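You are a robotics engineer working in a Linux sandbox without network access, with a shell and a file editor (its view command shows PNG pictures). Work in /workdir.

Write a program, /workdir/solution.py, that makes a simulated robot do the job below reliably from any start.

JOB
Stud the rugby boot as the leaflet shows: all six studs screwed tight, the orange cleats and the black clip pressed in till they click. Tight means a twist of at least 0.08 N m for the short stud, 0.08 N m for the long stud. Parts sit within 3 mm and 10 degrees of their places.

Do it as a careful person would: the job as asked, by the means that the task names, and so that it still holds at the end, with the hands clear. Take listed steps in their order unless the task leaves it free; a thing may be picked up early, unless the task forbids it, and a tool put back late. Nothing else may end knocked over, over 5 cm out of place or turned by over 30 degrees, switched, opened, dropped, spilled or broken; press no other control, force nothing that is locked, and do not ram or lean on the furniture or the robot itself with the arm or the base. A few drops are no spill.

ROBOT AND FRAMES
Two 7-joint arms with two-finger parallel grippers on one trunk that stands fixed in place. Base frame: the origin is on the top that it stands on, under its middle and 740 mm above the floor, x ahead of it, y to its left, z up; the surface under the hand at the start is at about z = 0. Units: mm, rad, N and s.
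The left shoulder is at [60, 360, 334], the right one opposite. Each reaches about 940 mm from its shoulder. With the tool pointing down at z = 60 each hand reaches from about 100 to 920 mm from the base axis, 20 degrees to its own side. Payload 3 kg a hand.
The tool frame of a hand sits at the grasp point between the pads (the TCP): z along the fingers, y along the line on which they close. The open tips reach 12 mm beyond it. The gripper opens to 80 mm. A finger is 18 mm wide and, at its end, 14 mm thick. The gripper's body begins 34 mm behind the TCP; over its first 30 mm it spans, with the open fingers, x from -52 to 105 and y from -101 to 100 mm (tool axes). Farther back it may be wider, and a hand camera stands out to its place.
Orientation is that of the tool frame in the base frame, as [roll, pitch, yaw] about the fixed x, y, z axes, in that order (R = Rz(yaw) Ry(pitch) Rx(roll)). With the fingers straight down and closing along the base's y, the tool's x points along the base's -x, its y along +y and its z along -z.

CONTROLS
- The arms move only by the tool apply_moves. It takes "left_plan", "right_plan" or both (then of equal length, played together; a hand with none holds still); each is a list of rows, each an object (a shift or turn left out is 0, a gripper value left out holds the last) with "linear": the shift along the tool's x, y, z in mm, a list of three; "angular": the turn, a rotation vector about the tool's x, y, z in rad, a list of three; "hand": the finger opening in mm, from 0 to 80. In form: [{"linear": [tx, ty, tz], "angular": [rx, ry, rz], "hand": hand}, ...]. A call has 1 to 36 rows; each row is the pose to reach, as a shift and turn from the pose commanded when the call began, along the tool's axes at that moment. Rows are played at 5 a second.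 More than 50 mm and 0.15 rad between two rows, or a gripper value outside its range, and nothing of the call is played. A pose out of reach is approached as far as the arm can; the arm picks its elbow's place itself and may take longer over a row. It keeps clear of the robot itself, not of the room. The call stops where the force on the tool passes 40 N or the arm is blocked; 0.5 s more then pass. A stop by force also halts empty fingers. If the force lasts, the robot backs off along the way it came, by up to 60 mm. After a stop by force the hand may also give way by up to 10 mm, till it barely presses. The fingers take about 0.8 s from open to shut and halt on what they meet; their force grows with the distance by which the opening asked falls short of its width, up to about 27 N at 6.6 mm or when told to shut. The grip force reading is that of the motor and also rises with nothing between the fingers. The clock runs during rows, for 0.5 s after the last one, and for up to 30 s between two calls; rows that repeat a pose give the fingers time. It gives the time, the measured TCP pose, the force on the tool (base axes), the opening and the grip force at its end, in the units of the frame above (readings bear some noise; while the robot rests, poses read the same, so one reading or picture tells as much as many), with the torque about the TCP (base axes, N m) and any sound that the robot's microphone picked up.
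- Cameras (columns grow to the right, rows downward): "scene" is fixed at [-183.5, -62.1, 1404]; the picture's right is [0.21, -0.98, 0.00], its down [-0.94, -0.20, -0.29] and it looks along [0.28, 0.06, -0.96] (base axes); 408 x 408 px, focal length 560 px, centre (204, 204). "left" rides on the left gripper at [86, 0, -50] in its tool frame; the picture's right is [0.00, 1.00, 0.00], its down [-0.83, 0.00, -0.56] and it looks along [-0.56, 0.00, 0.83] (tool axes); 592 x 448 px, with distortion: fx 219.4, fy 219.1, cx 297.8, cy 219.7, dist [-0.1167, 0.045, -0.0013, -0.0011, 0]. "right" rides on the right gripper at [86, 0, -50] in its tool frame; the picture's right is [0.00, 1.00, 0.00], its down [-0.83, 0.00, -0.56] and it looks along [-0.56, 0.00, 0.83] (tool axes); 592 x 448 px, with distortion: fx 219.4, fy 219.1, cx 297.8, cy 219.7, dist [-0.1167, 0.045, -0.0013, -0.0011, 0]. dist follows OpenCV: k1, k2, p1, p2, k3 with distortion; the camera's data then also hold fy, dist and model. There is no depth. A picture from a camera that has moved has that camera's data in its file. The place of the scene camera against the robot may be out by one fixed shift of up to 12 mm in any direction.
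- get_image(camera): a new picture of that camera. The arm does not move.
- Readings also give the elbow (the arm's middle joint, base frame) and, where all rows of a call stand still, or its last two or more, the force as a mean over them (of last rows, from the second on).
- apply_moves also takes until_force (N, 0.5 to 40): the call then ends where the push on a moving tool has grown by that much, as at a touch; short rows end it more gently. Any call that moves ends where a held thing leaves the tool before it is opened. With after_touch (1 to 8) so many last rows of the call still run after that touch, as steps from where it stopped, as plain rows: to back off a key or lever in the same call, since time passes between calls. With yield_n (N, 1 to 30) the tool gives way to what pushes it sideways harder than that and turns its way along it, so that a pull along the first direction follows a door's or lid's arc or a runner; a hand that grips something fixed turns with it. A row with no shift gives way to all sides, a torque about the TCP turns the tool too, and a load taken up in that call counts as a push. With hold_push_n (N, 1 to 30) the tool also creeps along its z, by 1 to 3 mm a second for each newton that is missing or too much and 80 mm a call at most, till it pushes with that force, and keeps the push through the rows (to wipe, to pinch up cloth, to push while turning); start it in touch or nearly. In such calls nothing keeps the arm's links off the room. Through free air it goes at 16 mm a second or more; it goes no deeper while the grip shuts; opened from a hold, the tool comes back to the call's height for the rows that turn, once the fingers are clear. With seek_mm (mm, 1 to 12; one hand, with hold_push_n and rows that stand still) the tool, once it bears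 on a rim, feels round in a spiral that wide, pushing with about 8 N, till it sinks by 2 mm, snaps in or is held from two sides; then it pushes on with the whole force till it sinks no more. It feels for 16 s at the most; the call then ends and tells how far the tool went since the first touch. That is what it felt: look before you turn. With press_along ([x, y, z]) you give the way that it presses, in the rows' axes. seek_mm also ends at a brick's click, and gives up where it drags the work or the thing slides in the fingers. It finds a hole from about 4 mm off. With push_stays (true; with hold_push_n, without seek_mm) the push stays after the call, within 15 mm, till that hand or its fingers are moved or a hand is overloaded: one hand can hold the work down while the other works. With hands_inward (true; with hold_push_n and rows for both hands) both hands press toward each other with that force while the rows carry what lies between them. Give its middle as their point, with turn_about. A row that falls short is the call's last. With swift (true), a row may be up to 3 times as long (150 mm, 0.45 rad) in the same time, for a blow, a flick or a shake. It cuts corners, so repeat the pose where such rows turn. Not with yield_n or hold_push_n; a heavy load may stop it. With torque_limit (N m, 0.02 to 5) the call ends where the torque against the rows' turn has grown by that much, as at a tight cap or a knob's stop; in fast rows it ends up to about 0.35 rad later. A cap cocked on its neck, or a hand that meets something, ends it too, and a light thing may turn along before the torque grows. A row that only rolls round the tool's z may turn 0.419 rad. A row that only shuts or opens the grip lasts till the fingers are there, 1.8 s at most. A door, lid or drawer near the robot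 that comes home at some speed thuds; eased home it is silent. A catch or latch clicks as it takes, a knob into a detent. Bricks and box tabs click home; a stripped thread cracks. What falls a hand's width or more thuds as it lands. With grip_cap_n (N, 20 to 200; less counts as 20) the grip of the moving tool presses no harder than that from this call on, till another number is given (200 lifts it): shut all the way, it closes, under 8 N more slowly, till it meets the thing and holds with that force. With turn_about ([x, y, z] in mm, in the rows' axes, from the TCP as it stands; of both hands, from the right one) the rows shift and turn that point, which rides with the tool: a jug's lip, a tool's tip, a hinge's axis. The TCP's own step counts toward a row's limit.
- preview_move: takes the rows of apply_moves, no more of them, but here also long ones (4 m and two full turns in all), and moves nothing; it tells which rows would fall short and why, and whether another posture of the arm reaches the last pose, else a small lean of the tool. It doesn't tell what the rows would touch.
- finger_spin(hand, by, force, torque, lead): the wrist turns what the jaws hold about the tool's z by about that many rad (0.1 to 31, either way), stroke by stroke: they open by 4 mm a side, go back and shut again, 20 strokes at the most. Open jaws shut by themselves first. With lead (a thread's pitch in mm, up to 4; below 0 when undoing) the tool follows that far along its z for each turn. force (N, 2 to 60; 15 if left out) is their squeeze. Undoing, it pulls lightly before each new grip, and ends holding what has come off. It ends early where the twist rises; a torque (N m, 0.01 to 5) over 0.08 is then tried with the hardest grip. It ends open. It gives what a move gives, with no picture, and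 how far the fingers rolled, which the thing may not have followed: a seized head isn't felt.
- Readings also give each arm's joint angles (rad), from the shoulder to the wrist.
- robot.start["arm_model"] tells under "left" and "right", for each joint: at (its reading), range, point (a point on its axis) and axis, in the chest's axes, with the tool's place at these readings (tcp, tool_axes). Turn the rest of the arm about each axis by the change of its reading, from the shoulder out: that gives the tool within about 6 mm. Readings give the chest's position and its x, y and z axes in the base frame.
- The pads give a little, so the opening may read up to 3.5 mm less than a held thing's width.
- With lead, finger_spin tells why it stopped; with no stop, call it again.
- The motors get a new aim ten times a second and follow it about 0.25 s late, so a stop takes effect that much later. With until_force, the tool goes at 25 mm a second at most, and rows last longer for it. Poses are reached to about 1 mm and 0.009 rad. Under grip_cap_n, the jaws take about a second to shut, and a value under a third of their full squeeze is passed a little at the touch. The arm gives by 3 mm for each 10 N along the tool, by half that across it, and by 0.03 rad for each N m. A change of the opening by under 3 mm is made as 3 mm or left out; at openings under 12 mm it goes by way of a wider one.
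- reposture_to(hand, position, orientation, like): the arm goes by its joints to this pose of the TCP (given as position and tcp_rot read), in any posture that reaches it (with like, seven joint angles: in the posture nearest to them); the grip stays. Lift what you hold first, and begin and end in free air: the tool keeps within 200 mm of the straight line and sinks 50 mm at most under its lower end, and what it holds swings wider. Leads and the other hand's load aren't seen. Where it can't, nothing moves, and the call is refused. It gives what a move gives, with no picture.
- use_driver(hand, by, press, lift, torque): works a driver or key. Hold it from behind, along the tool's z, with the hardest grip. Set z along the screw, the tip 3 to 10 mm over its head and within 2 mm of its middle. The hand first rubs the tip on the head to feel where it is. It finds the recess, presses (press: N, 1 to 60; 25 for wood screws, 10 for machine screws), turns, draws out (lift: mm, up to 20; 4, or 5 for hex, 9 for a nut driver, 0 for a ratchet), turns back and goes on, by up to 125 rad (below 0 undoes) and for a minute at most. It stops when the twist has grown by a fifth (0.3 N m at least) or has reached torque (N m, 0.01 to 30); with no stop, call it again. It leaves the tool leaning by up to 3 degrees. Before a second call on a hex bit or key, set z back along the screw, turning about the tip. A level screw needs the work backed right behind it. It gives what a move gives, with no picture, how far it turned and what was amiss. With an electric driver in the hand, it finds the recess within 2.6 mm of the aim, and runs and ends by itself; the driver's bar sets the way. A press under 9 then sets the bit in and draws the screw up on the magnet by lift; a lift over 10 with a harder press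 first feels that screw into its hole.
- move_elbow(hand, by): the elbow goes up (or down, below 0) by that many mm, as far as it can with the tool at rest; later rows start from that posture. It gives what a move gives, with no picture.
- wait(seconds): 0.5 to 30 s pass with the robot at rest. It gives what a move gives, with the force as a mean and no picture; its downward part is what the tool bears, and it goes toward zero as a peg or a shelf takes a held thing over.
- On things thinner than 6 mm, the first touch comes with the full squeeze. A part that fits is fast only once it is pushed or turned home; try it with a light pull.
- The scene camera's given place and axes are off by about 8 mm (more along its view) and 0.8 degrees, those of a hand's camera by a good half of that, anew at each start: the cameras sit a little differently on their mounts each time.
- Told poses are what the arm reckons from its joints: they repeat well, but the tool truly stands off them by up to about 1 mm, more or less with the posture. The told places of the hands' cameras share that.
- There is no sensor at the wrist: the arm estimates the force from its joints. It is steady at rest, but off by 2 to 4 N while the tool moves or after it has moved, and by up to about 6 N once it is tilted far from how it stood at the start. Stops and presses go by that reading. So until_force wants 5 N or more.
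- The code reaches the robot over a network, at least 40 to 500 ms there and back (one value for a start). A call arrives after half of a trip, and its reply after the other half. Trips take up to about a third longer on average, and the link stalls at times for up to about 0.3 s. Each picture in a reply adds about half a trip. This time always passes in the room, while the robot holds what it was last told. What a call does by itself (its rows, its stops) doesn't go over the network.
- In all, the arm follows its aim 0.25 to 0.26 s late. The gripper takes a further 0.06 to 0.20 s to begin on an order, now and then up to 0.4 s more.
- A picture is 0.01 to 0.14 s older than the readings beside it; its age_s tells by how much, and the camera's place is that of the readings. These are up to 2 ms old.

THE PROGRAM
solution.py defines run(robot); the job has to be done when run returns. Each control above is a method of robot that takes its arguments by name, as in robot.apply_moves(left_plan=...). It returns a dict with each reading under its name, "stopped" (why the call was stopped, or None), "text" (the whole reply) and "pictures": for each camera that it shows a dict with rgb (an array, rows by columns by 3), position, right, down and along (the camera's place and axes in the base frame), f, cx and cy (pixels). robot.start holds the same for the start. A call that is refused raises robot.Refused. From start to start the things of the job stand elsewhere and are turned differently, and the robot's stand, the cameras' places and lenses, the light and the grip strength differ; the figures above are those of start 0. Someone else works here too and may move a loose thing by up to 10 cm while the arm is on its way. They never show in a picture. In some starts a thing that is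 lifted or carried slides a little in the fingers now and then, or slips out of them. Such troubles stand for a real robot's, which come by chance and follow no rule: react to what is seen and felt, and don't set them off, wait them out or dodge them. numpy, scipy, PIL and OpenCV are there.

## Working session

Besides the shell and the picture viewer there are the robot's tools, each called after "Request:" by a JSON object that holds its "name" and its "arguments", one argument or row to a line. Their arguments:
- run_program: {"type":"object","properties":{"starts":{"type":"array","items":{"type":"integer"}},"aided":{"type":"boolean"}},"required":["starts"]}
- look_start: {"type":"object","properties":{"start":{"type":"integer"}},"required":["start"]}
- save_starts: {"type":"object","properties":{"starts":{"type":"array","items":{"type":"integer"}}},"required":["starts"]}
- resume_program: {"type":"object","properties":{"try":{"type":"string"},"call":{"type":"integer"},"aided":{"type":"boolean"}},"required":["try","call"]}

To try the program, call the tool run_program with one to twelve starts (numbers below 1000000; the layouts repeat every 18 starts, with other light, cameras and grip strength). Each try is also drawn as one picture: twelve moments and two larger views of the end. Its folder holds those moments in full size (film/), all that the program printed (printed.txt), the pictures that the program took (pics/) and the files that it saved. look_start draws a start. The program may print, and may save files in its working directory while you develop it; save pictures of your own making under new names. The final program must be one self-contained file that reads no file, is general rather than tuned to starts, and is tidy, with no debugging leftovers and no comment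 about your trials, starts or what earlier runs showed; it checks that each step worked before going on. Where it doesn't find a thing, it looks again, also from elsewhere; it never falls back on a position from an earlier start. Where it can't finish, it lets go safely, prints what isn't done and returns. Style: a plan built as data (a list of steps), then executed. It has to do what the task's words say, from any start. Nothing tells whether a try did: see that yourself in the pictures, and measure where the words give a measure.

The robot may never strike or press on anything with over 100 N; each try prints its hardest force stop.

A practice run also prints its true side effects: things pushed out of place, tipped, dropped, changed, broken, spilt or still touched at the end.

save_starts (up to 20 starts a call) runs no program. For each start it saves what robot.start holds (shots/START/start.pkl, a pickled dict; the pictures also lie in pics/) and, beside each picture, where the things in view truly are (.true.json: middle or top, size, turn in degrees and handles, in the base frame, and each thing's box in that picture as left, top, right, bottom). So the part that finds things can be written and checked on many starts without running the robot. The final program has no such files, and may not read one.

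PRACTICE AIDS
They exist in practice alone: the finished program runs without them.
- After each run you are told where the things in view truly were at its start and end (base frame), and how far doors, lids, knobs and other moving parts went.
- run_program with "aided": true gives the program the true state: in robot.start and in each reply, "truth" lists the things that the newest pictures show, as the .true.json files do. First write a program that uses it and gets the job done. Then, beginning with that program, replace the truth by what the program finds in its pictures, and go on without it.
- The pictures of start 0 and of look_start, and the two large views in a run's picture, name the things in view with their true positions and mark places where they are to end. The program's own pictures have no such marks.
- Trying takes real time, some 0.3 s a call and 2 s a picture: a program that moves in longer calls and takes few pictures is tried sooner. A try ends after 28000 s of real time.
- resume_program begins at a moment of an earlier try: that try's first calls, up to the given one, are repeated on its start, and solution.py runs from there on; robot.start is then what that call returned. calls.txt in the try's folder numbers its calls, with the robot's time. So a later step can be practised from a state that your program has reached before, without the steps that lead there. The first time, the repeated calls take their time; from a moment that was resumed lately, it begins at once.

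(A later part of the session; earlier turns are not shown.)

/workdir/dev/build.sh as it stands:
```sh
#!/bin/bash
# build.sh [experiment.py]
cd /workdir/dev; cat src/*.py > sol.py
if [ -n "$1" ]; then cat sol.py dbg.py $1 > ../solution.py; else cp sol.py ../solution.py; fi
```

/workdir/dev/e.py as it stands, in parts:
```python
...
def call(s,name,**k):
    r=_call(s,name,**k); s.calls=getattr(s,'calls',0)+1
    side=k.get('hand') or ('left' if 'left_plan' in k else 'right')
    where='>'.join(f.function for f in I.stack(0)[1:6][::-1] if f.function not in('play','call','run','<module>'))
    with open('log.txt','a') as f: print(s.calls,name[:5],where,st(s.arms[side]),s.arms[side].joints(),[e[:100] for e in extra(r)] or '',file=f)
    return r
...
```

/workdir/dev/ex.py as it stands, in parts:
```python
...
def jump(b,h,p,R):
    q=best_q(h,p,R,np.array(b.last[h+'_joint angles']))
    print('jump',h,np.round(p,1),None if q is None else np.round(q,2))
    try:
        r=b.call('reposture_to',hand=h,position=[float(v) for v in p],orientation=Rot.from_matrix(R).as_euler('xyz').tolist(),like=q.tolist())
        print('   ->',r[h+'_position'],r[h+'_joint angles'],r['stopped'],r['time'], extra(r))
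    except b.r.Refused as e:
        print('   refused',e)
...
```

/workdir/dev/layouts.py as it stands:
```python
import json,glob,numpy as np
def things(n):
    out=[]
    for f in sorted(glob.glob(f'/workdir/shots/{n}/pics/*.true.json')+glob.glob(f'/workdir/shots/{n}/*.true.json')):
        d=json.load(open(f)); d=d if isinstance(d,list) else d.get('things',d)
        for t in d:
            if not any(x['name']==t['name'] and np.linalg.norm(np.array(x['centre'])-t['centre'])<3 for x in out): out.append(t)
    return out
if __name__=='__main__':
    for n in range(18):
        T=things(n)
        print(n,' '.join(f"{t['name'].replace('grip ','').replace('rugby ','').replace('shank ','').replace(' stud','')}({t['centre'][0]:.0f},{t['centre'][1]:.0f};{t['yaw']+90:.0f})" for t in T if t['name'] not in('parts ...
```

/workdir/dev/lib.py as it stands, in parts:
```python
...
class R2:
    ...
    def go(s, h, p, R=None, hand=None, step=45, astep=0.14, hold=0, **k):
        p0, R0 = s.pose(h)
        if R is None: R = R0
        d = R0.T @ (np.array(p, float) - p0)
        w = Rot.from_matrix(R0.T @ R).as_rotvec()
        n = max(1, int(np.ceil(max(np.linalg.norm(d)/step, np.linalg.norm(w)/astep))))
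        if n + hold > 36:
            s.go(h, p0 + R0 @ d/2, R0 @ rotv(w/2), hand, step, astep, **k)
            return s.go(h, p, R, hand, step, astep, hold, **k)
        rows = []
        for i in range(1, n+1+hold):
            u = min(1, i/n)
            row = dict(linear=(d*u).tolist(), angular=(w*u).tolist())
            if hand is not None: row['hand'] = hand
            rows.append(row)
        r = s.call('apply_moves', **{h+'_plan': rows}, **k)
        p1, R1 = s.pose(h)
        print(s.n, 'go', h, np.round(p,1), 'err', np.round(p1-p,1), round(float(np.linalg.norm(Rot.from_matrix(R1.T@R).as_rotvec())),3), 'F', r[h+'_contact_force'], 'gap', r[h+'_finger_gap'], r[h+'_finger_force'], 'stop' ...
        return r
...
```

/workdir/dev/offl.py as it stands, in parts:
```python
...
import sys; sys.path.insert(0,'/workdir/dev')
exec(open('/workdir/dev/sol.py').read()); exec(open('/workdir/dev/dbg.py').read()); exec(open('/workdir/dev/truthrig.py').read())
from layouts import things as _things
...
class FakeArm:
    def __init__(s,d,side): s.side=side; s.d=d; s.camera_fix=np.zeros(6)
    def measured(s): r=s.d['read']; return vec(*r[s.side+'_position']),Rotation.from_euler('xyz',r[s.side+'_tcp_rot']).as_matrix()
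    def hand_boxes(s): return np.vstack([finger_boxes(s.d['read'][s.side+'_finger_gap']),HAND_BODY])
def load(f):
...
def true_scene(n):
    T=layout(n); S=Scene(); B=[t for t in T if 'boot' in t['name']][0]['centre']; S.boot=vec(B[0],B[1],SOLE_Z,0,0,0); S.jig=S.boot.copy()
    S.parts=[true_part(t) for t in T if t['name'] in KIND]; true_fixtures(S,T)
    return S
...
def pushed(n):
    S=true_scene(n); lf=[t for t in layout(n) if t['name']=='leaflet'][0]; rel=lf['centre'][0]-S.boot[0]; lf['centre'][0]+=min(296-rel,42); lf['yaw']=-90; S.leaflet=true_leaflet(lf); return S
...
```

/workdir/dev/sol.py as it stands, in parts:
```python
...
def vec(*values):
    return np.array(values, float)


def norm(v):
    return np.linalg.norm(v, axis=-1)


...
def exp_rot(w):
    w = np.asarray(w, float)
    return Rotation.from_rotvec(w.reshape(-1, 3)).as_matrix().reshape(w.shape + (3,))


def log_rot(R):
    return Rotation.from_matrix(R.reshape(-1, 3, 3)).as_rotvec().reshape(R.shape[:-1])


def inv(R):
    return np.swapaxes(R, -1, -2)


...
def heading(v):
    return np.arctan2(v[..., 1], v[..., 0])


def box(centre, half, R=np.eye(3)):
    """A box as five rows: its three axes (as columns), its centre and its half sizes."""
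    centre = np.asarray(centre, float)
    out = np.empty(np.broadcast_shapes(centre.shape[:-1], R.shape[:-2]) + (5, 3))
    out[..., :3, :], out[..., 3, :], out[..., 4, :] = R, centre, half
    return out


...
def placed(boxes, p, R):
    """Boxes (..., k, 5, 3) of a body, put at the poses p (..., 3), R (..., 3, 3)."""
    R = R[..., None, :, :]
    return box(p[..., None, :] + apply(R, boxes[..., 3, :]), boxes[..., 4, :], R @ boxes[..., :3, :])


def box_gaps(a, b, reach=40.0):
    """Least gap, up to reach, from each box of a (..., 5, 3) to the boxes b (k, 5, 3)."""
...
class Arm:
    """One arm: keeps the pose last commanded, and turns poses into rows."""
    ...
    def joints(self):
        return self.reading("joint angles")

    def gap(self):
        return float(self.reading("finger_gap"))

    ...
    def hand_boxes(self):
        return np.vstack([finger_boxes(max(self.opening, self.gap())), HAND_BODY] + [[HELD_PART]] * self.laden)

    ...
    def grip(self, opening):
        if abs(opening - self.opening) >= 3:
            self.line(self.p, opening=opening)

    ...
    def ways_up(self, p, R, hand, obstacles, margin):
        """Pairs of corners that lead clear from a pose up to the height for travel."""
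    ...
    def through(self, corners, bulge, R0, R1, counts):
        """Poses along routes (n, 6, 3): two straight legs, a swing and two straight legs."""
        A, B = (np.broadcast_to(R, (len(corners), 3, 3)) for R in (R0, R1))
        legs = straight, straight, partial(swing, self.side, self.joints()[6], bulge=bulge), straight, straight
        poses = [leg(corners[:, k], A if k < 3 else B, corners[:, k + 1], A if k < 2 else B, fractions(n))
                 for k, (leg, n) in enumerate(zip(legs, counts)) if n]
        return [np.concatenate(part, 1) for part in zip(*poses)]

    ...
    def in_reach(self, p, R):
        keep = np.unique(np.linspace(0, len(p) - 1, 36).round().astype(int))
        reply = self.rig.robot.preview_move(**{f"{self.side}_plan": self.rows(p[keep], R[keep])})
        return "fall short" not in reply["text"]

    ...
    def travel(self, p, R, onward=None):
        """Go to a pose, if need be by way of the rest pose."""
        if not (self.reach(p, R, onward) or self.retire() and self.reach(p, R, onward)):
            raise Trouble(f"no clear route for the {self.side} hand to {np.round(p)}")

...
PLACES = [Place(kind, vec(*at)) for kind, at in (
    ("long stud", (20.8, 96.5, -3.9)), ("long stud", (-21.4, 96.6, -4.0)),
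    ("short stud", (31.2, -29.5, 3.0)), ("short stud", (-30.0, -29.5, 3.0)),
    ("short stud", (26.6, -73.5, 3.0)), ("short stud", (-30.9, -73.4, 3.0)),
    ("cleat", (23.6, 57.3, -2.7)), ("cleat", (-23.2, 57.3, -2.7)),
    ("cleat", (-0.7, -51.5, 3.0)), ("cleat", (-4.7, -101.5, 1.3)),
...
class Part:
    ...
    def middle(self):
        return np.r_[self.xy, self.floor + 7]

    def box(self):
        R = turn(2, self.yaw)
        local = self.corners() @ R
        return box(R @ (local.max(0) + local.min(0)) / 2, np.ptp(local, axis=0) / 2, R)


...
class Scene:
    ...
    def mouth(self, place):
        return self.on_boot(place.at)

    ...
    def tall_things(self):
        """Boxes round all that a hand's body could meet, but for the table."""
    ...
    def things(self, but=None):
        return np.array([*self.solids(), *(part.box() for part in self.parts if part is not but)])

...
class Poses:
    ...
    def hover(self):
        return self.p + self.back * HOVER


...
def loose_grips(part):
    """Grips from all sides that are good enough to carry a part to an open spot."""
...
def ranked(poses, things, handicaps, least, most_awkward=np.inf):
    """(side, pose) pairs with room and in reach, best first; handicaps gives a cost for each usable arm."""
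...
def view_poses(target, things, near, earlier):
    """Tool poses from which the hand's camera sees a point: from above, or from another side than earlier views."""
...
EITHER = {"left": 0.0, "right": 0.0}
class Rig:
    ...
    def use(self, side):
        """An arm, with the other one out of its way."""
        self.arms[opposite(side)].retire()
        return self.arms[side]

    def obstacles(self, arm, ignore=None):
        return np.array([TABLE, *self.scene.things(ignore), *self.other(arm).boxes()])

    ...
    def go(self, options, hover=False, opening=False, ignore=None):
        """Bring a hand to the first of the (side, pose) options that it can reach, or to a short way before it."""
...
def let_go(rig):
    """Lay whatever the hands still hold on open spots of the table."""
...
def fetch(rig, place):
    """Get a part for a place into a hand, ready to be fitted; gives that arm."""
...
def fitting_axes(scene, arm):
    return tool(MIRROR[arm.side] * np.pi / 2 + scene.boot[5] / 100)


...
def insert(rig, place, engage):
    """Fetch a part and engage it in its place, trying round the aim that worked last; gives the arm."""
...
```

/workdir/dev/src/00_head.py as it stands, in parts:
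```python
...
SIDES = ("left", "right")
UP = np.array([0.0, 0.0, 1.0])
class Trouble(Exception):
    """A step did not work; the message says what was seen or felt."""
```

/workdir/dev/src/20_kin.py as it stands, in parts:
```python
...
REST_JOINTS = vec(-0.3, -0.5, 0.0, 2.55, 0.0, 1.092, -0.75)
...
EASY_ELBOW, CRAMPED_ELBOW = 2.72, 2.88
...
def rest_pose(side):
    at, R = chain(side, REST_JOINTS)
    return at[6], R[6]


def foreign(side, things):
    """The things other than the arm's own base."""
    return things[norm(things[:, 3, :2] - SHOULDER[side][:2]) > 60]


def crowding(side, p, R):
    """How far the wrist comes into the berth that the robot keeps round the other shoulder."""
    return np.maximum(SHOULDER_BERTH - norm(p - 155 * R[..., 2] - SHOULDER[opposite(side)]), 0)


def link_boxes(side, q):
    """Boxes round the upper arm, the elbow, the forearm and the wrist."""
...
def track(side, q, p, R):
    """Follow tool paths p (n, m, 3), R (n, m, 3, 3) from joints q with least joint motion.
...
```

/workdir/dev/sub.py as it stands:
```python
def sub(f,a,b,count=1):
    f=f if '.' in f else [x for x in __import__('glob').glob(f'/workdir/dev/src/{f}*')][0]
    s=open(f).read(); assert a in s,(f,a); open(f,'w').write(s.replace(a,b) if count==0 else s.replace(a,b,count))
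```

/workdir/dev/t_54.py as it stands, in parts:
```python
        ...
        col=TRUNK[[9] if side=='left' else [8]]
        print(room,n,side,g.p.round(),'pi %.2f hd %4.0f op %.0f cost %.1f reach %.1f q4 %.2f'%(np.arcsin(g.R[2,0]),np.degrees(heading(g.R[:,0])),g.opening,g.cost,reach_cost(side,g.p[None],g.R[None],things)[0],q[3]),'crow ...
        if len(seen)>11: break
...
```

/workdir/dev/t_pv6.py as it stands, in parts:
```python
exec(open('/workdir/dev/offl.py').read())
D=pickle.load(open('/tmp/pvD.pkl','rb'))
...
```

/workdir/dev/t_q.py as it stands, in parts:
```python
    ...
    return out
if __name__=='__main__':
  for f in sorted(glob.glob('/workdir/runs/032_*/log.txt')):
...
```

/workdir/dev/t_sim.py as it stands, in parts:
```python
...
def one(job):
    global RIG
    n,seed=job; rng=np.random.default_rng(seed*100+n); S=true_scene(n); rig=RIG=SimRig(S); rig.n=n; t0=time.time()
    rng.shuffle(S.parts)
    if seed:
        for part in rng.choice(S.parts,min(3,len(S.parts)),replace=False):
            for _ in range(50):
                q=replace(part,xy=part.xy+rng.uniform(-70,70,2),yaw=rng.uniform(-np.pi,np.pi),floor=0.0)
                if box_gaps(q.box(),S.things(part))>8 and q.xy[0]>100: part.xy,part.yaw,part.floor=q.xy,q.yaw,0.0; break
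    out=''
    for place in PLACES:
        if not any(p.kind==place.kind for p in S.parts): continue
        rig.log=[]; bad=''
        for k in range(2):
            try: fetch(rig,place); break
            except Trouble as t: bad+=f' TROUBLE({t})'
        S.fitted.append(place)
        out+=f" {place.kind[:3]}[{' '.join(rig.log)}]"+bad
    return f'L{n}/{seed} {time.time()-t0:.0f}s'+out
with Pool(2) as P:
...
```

```bash
cd /workdir/dev; cat > t_sim2.py <<'P'
exec(open('/workdir/dev/offl.py').read())
from multiprocessing import Pool
class Fake:
    class Refused(Exception): pass
    def __init__(s):
        s.q={k:REST_JOINTS.copy() for k in SIDES}; s.gap={k:80.0 for k in SIDES}; s.cmd={k:rest_pose(k) for k in SIDES}; s.start=s.read(); s.log=[]; s.q4=0
    def read(s):
        r=dict(stopped=None,text='',time=0)
        for k in SIDES:
            p,R=s.cmd[k]; r.update({k+'_position':p,k+'_tcp_rot':Rotation.from_matrix(R).as_euler('xyz'),k+'_joint angles':s.q[k],k+'_finger_gap':s.gap[k],k+'_contact_force':[0,0,0]})
        return r
    def path(s,k):
        side='left' if 'left_plan' in k else 'right'; rows=k[side+'_plan']; p0,R0=s.cmd[side]
        p=np.array([p0+R0@r['linear'] for r in rows]); R=np.array([R0@exp_rot(r['angular']) for r in rows]); q,room=track(side,s.q[side],p[None],R[None])
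        return side,rows,p,R,q[0],room[0]
    def preview_move(s,**k):
        side,rows,p,R,q,room=s.path(k); bad=room<0 or crowding(side,p,R).max()>25
        if bad: s.log.append('x' if room<0 else 'X')
        return dict(text='fall short' if bad else 'ok')
    def apply_moves(s,**k):
        side,rows,p,R,q,room=s.path(k); P=np.array([s.cmd[side][0],*p]); A=np.array([s.cmd[side][1],*R])
        assert norm(np.diff(P,axis=0)).max()<50 and (norm(log_rot(inv(A[:-1])@A[1:]))<0.15).all()
        s.cmd[side]=p[-1],R[-1]; s.q[side]=q[-1]; s.q4=max(s.q4,q[:,3].max())
        if room<0: s.log.append('!')
        for r in rows:
            if 'hand' in r: s.gap[side]=max(r['hand'],12)
        return s.read()
    def reposture_to(s,hand,position,orientation,like):
        if norm(s.cmd[hand][0]-rest_pose(hand)[0])>250: s.log.append('J')
        s.q[hand]=vec(*like); s.cmd[hand]=vec(*position),Rotation.from_euler('xyz',orientation).as_matrix(); return s.read()
def inspect(rig,part,h):
    poses=view_poses(part.middle(),rig.scene.tall_things(),rig.arms[min(h,key=h.get)].R,[])
    arm,_=rig.go(ranked(poses,rig.scene.things(),h,10),opening=True)
    if not arm: part.failures+=1; raise Trouble('no view')
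    part.seen_by=arm.side
def confirm(rig,arm,part): return part
def check_held(*a): pass
_pick=pick
def pick(rig,arm,part,grip,final):
    rig.robot.log.append('%s%.0f%s'%(arm.side[0],grip.cost,'F' if final else 'a' if grip.opening>grip.width+20 else '')); return _pick(rig,arm,part,grip,final)
_bo=Arm.back_out
def back_out(s): r=_bo(s); s.rig.robot.log.append('B' if r else 'b'); return r
Arm.back_out=back_out
_rt=Arm.routes
def routes(s,*a):
    n=0
    for r in _rt(s,*a): n+=1; yield r
    if not n: s.rig.robot.log.append('0')
Arm.routes=routes
def make_room(rig): rig.scene.leaflet=pushed(rig.n).leaflet; rig.scene.leaflet_slid=True; rig.robot.log.append('PUSH')
def one(job):
    n,seed=job; rng=np.random.default_rng(seed*100+n); S=true_scene(n); rig=Rig(Fake()); rig.scene=S; rig.n=n; t0=time.time()
    rng.shuffle(S.parts)
    if seed:
        S.boot=S.boot+vec(rng.uniform(-9,3),rng.uniform(-4,8),0,0,0,rng.uniform(-12,0))
        for part in rng.choice(S.parts,min(3,len(S.parts)),replace=False):
            for _ in range(50):
                q=replace(part,xy=part.xy+rng.uniform(-70,70,2),yaw=rng.uniform(-np.pi,np.pi),floor=0.0)
                if box_gaps(q.box(),S.things(part))>8 and q.xy[0]>100: part.xy,part.yaw,part.floor=q.xy,q.yaw,0.0; break
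    out=''
    for place in PLACES:
        if not any(p.kind==place.kind for p in S.parts): continue
        rig.robot.log=[]; bad=''; rig.robot.q4=0
        for k in range(2):
            try:
                if k: let_go(rig)
                arm=fetch(rig,place); R=fitting_axes(S,arm); rig.use(arm.side); arm.travel(S.mouth(place)+70*UP-45*R[:,0],R); arm.laden=False; arm.grip(25); break
            except Trouble as t: bad+=f' TROUBLE({t})'
        S.fitted.append(place); s=' '.join(rig.robot.log)
        for c in 'xX0J': s=s.replace(c+' '+c,c+c).replace(c+' '+c,c+c)
        out+=f" {place.kind[:3]}[{s}]"+'*'*int(rig.robot.q4>2.95)+bad
    return f'L{n}/{seed} {time.time()-t0:.0f}s'+out
if __name__=='__main__':
  with Pool(2) as P:
    for s in P.imap(one,eval(sys.argv[1])): print(s[:600],flush=True)
P
export OMP_NUM_THREADS=1; time python3 t_sim2.py "[(0,0),(15,0),(0,1),(15,1),(1,0),(8,0),(9,0),(7,0)]"
```

```text
multiprocessing.pool.RemoteTraceback: 
"""
Traceback (most recent call last):
  File "/workdir/dev/t_sim2.py", line 67, in one
    arm=fetch(rig,place); R=fitting_axes(S,arm); rig.use(arm.side); arm.travel(S.mouth(place)+70*UP-45*R[:,0],R); arm.laden=False; arm.grip(25); break
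  File "<string>", line 1579, in fetch
AttributeError: 'Rig' object has no attribute 'favouring_the_busy_arm'
"""

The above exception was the direct cause of the following exception:

Traceback (most recent call last):
  File "/workdir/dev/t_sim2.py", line 75, in <module>
    for s in P.imap(one,eval(sys.argv[1])): print(s[:600],flush=True)
             ~~~~~~^^^^^^^^^^^^^^^^^^^^^^^
AttributeError: 'Rig' object has no attribute 'favouring_the_busy_arm'

real	0m1.127s
user	0m0.774s
sys	0m0.122s
```

```bash
cd /workdir/dev; head -c 900 truthrig.py; grep -n "^def \|^class " truthrig.py; sed -i "s|^exec(open('/workdir/dev/sol.py').read()); exec(open('/workdir/dev/dbg.py').read()); exec(open('/workdir/dev/truthrig.py').read())|exec(open('/workdir/dev/sol.py').read()); exec(open('/workdir/dev/dbg.py').read())|" offl.py; export OMP_NUM_THREADS=1; time python3 t_sim2.py "[(0,0),(15,0),(0,1),(15,1),(1,0),(8,0),(9,0),(7,0)]"
```

```text
def boot_boxes(B, yaw=0.0):
    return placed(np.array([span((-48,48),(-117,123),(0,12)), span((-44,44),(-124,5),(12,127)), span((-38,38),(5,124),(12,125))]), vec(B[0],B[1],0), turn(2,yaw))
def true_boxes(things):
    out=[span((-200,900),(-900,900),(-50,0))]
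    for t in things:
        c=vec(*t['centre']); yaw=np.radians(t['yaw'])
        if t['name']=='rugby boot': out+=list(boot_boxes(c))
        elif t['name']=='leaflet':
            out+=list(placed(box((-30+27,0,132-13.6),(31,211,149),turn(1,np.radians(27)))[None],c*vec(1,1,0),turn(2,yaw+np.pi/2)))
        elif t['name'] in('parts bin','stud holder','cleat holder','clipboard','shank clip'): out.append(box(c,vec(*t['size'])/2,turn(2,yaw)))
        else: out.append(box(c,vec(t['size'][0],t['size'][2],t['size'][1])/2,turn(2,yaw)))
    return np.array(out)
class Rig:
    def __init__(s,robot):
        s.robot=robot; s.last=robot.start1:def boot_boxes(B, yaw=0.0):
3:def true_boxes(things):
13:class Rig:
33:def campose(cam,yaw,pitch):
35:def view(rig,arm,tag):
37:def calibrate(rig,arm,pose):
L0/0 96s lon[r2 r2F] lon[r6 r2F] sho[l10a r2F] sho[000000000000000 X 00 X 00 X 0 r3 r2F] TROUBLE(no hand has room to grip the short stud at [185. -90.]) sho[l8 ! r3F]* sho[0 x 0000 x 0000000 X l12a 0 r2F]* cle[XXXX r7a r2F] cle[PUSH l7 l3F] cle[r7 r2F] cle[l4 r2F] cli[l9 l3F]
L15/0 82s lon[00 l11a J r3 0 r2F] lon[r18a l2F] sho[r3 r2F] sho[XXXXX x r7 r5 r2F XXXXXXXX B] sho[r5 XXXXXXXX r3 r2F] sho[r14a r2F] cle[l3 0 B 0 B r2F]* cle[l2F] cle[l6 l2F] cle[00 r11 r2F]* cli[PUSH l10 r3F]
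L0/1 68s lon[r9 0 B l2F] lon[r2 r2F] sho[r4 r2F] sho[PUSH l8 r2F] sho[0 x 0000 x 000000 X 0 x 0 X l16a 0 r2F]* sho[l4 r2F] cle[XXXX r7a r2F] cle[l5 l2F JJ] cle[r6 r2F] cle[l6 JJ r2F] cli[0000 r10 x l2F]*
L15/1 64s lon[l11 l2F] lon[0 x 000 x 00 r23a xxxxxx r3 l2F]* sho[r13a l2F] sho[r3 r2F] sho[XXXXX r7 r5 r2F XXXXXXXX B] sho[r5 XXXXXXXX r3 r2F] cle[l5 l2F J] cle[l4 XX x X x JJJ l2F JJJ] cle[l7 XXX B l2F] cle[l2 r2F] cli[l19 l2F]
L1/0 49s lon[r3 r2F] lon[l3 r2F] sho[r2 r2F] sho[r3 r2F] sho[r13a r2F xx] sho[r2 r2F] cle[PUSH l9 r2F] cle[l9 r2F] cle[l4 xxxxx r2F] cli[l4 l2F]
L8/0 52s lon[l4 l2F] lon[r6 r2F] sho[r3 r2F] sho[r6 r3F] sho[r5 r2F XXXXXXXX B] sho[l6 l2F] cle[r5 r2F] cle[l15 l2F] cle[r13a r2F] cle[l4F] cli[r3 l2F]
L9/0 63s lon[r5F] lon[r3 l2F] sho[PUSH r7 r3F] sho[r4 r2F] sho[x r3 r3F] sho[l4 r2F] cle[r4 l2F] cle[l8 00 l2F] cle[l3 J r2F] cle[l8 r2F] cli[l4 l2F]
L7/0 83s lon[l6 0 l2F J] lon[r6 l2F] sho[l6 l2F] sho[PUSH l4F] sho[l5 l2F] sho[000 r8 l2F] cle[XXXXXX 00 XX 0000 r17 l2F J] cle[l2F] cle[l2F] cle[r11 r2F] cli[l2F]
real	4m55.090s
user	8m49.739s
sys	0m19.515s
```

```bash
cd /workdir/dev; cat > t_54b.py <<'P'
__name__='x'
exec(open('/workdir/dev/t_sim2.py').read())
S=true_scene(0); rig=Rig(Fake()); rig.scene=S; S.fitted=list(PLACES[:3])
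part=[p for p in S.parts if norm(p.xy-(185,-90))<5][0]; things=S.things(part)
def why(arm,p,R,ignore):
    self=arm; obstacles=rig.obstacles(arm,ignore); p0,R0,q0=self.p,self.R,self.joints(); hand=self.hand_boxes()
    margin = min(8.0, box_gaps(placed(hand, np.array([p0, p]), np.array([R0, R])), obstacles).min() - 0.5)
    outs, ins = (self.ways_up(a, A, hand, obstacles, margin) for a, A in ((p0, R0), (p, R)))
    corners = np.array([[p0, *a, *b[::-1], p] for a in outs for b in ins] * 2); bulge = np.repeat((1.0, 0.2), len(corners) // 2)
    ps, Rs = self.through(corners, bulge[:, None, None], R0, R, (3, 4, 16, 4, 3)); q, room = track(self.side, q0, ps, Rs)
    easy=(q[..., 3].max(1) < np.maximum(q[:, -1, 3], max(q0[3], CRAMPED_ELBOW)) + 0.04)
    h=box_gaps(placed(hand, ps, Rs), obstacles).min((1,2))>=margin; l=box_gaps(link_boxes(self.side, q), foreign(self.side, obstacles)).min((1,2)); c=crowding(self.side,ps,Rs).max(1)
    ok=(room>0)&easy&h&(l>0)
    return f'margin {margin:.0f} n {len(corners)} room {(room>0).sum()} easy {((room>0)&easy).sum()} hand {((room>0)&h).sum()} links {((room>0)&(l>0)).sum()} best {l[room>0].max(initial=-99):.0f} all {ok.sum()} crowd {c[ok].min(initial=99):.0f} q4 {q[room>0][...,3].max(1).min(initial=9):.2f}'
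if len(sys.argv)<2:
 for room in (4,-6):
    slimmed = box(things[:, 3], things[:, 4] + min(room, 0) * vec(1, 1, 0), things[:, :3]); seen=[]; n=0
    for side,g in ranked(loose_grips(part),slimmed,EITHER,max(room,1)):
        n+=1
        if any(s==side and norm(log_rot(g.R.T@r.R))<0.12 and norm(g.p-r.p)<40 for s,r in seen): continue
        seen.append((side,g)); arm=rig.arms[side]; arm.grip(g.opening)
        print(room,n,side,g.p.round(),'pi %.2f hd %4.0f op %.0f cost %.1f'%(np.arcsin(g.R[2,0]),np.degrees(heading(g.R[:,0])),g.opening,g.cost),why(arm,g.hover(),g.R,part))
        if len(seen)>13: break
P
python3 t_54b.py
```

```text
4 1 left [ 171. -104.   18.] pi -0.46 hd  156 op 63 cost 13.5 margin 6 n 30 room 27 easy 22 hand 24 links 0 best -64 all 0 crowd 99 q4 2.64
4 4 right [180. -90.  18.] pi -0.50 hd  170 op 33 cost 11.0 margin 8 n 48 room 30 easy 1 hand 29 links 1 best 2 all 0 crowd 99 q4 2.94
4 6 right [ 176. -107.   18.] pi -0.50 hd  163 op 64 cost 11.6 margin 8 n 56 room 33 easy 2 hand 32 links 0 best -1 all 0 crowd 99 q4 2.92
4 10 right [181. -72.  18.] pi -0.50 hd  178 op 64 cost 12.5 margin 8 n 46 room 28 easy 1 hand 27 links 1 best 7 all 0 crowd 99 q4 2.95
4 17 right [ 171. -104.   18.] pi -0.46 hd  156 op 63 cost 13.5 margin 6 n 42 room 31 easy 1 hand 30 links 1 best 12 all 0 crowd 99 q4 2.92
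-6 1 left [ 175. -106.   17.] pi -0.42 hd  156 op 63 cost 10.5 margin 8 n 34 room 31 easy 26 hand 28 links 0 best -65 all 0 crowd 99 q4 2.62
-6 2 left [ 173. -106.   17.] pi -0.28 hd  163 op 64 cost 11.5 margin 8 n 58 room 56 easy 50 hand 50 links 2 best 21 all 2 crowd 39 q4 2.55
-6 6 left [171. -78.  18.] pi 0.77 hd   36 op 67 cost 10.6 margin 1 n 30 room 27 easy 27 hand 23 links 0 best -3 all 0 crowd 99 q4 2.55
-6 8 left [177. -90.  17.] pi -0.28 hd  178 op 33 cost 9.5 margin 8 n 60 room 60 easy 56 hand 57 links 0 best -0 all 0 crowd 99 q4 2.55
-6 12 left [ 174. -107.   17.] pi -0.28 hd  170 op 64 cost 11.6 margin 8 n 60 room 59 easy 55 hand 57 links 3 best 8 all 3 crowd 47 q4 2.55
-6 14 left [182. -93.  18.] pi 0.84 hd   43 op 35 cost 12.0 margin -2 n 26 room 25 easy 25 hand 23 links 0 best -0 all 0 crowd 99 q4 2.55
-6 16 right [171. -78.  18.] pi 0.77 hd   36 op 67 cost 10.6 margin 1 n 54 room 0 easy 0 hand 0 links 0 best -99 all 0 crowd 99 q4 9.00
-6 38 left [ 172. -105.   17.] pi -0.28 hd  156 op 63 cost 17.6 margin 4 n 56 room 55 easy 48 hand 50 links 4 best 37 all 3 crowd 29 q4 2.55
-6 40 right [180. -90.  18.] pi -0.46 hd  170 op 33 cost 7.4 margin 8 n 60 room 37 easy 1 hand 36 links 1 best 1 all 0 crowd 99 q4 2.93
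-6 44 right [177. -88.  17.] pi -0.42 hd  163 op 33 cost 8.8 margin 6 n 42 room 31 easy 3 hand 30 links 1 best 18 all 0 crowd 99 q4 2.92
-6 46 left [181. -92.  18.] pi 0.84 hd   28 op 36 cost 15.5 margin 8 n 18 room 18 easy 18 hand 14 links 0 best -5 all 0 crowd 99 q4 2.55
-6 63 right [ 175. -106.   18.] pi -0.46 hd  156 op 63 cost 9.9 margin 8 n 42 room 31 easy 0 hand 30 links 0 best -8 all 0 crowd 99 q4 2.93
-6 67 right [181. -72.  18.] pi -0.46 hd  178 op 64 cost 9.7 margin 8 n 56 room 33 easy 0 hand 32 links 0 best -14 all 0 crowd 99 q4 2.93
-6 70 right [181. -92.  18.] pi 0.84 hd   28 op 36 cost 15.5 margin 8 n 24 room 0 easy 0 hand 0 links 0 best -99 all 0 crowd 99 q4 9.00
```

```bash
cd /workdir/dev; python3 - <<'P'
import sys; sys.path.insert(0,'/workdir/dev')
from sub import sub
sub('30','(0 * UP, outward * 70, outward * 140, outward * -90, vec(-70, 0, 0)):','(0 * UP, outward * 70, outward * 140, outward * -90, vec(-70, 0, 0), vec(100, 0, 0)):')
P
./build.sh; python3 t_54b.py
```

```text
4 1 left [ 171. -104.   18.] pi -0.46 hd  156 op 63 cost 13.5 margin 6 n 36 room 33 easy 28 hand 30 links 0 best -47 all 0 crowd 99 q4 2.64
4 4 right [180. -90.  18.] pi -0.50 hd  170 op 33 cost 11.0 margin 8 n 58 room 40 easy 1 hand 39 links 1 best 2 all 0 crowd 99 q4 2.94
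4 6 right [ 176. -107.   18.] pi -0.50 hd  163 op 64 cost 11.6 margin 8 n 70 room 47 easy 2 hand 46 links 0 best -1 all 0 crowd 99 q4 2.92
4 10 right [181. -72.  18.] pi -0.50 hd  178 op 64 cost 12.5 margin 8 n 56 room 38 easy 1 hand 37 links 1 best 7 all 0 crowd 99 q4 2.95
4 17 right [ 171. -104.   18.] pi -0.46 hd  156 op 63 cost 13.5 margin 6 n 48 room 37 easy 1 hand 36 links 1 best 12 all 0 crowd 99 q4 2.92
-6 1 left [ 175. -106.   17.] pi -0.42 hd  156 op 63 cost 10.5 margin 8 n 38 room 35 easy 30 hand 32 links 0 best -43 all 0 crowd 99 q4 2.62
-6 2 left [ 173. -106.   17.] pi -0.28 hd  163 op 64 cost 11.5 margin 8 n 70 room 67 easy 61 hand 61 links 2 best 21 all 2 crowd 39 q4 2.55
-6 6 left [171. -78.  18.] pi 0.77 hd   36 op 67 cost 10.6 margin 1 n 44 room 41 easy 41 hand 37 links 0 best -2 all 0 crowd 99 q4 2.55
-6 8 left [177. -90.  17.] pi -0.28 hd  178 op 33 cost 9.5 margin 8 n 74 room 74 easy 70 hand 71 links 0 best -0 all 0 crowd 99 q4 2.55
-6 12 left [ 174. -107.   17.] pi -0.28 hd  170 op 64 cost 11.6 margin 8 n 74 room 73 easy 69 hand 71 links 5 best 8 all 5 crowd 0 q4 2.55
-6 14 left [182. -93.  18.] pi 0.84 hd   43 op 35 cost 12.0 margin -2 n 30 room 29 easy 29 hand 27 links 0 best -0 all 0 crowd 99 q4 2.55
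-6 16 right [171. -78.  18.] pi 0.77 hd   36 op 67 cost 10.6 margin 1 n 68 room 0 easy 0 hand 0 links 0 best -99 all 0 crowd 99 q4 9.00
-6 38 left [ 172. -105.   17.] pi -0.28 hd  156 op 63 cost 17.6 margin 4 n 68 room 67 easy 60 hand 62 links 5 best 37 all 4 crowd 0 q4 2.55
-6 40 right [180. -90.  18.] pi -0.46 hd  170 op 33 cost 7.4 margin 8 n 74 room 51 easy 1 hand 50 links 1 best 1 all 0 crowd 99 q4 2.93
-6 44 right [177. -88.  17.] pi -0.42 hd  163 op 33 cost 8.8 margin 6 n 48 room 37 easy 3 hand 36 links 1 best 18 all 0 crowd 99 q4 2.92
-6 46 left [181. -92.  18.] pi 0.84 hd   28 op 36 cost 15.5 margin 8 n 24 room 24 easy 24 hand 20 links 0 best -5 all 0 crowd 99 q4 2.55
-6 63 right [ 175. -106.   18.] pi -0.46 hd  156 op 63 cost 9.9 margin 8 n 46 room 35 easy 0 hand 34 links 0 best -8 all 0 crowd 99 q4 2.93
-6 67 right [181. -72.  18.] pi -0.46 hd  178 op 64 cost 9.7 margin 8 n 70 room 47 easy 0 hand 46 links 0 best -14 all 0 crowd 99 q4 2.93
-6 70 right [181. -92.  18.] pi 0.84 hd   28 op 36 cost 15.5 margin 8 n 30 room 0 easy 0 hand 0 links 0 best -99 all 0 crowd 99 q4 9.00
```

```bash
cd /workdir/dev; ls; wc -l src/*
```

```text
b1.py
ba1.py
bak
base.py
build.sh
cam.py
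clipset.pkl
dbg.py
e.py
e0r.npy
e_cleat.py
e_data.py
e_full.py
e_geo.py
e_hand.py
e_hand2.py
e_jig.py
e_leaf.py
e_leaf2.py
e_leaf3.py
e_part.py
e_probe.py
e_pv.py
e_pv2.py
e_r.py
e_state.py
e_survey.py
e_tight.py
ex.py
fit.sh
fix023.pkl
inhand.py
kin.py
layouts.py
lg.sh
lib.py
log.py
mkset.py
mont.py
offl.py
res.sh
set.pkl
sol.py
src
stubs.py
sub.py
t1.py
t2.py
t_54.py
t_54b.py
t_55.py
t_block.py
t_block2.py
t_boot.py
t_clip.py
t_clip2.py
t_clip3.py
t_find.py
t_grip.py
t_ho.py
t_match.py
t_pv.py
t_pv2.py
t_pv3.py
t_pv4.py
t_pv5.py
t_pv6.py
t_q.py
t_q2.py
t_q3.py
t_q4.py
t_sim.py
t_sim2.py
t_x.py
t_y.py
t_z.py
th.py
tr.sh
truthrig.py
   23 src/00_head.py
  109 src/10_geom.py
  123 src/20_kin.py
  226 src/30_motion.py
   74 src/40_view.py
  111 src/45_boot.py
   85 src/50_parts.py
   69 src/60_scene.py
  111 src/62_find.py
   92 src/63_match.py
  205 src/65_plan.py
   55 src/70_rig.py
  132 src/75_look.py
  171 src/80_handle.py
  216 src/85_fit.py
   52 src/90_job.py
 1854 total
```

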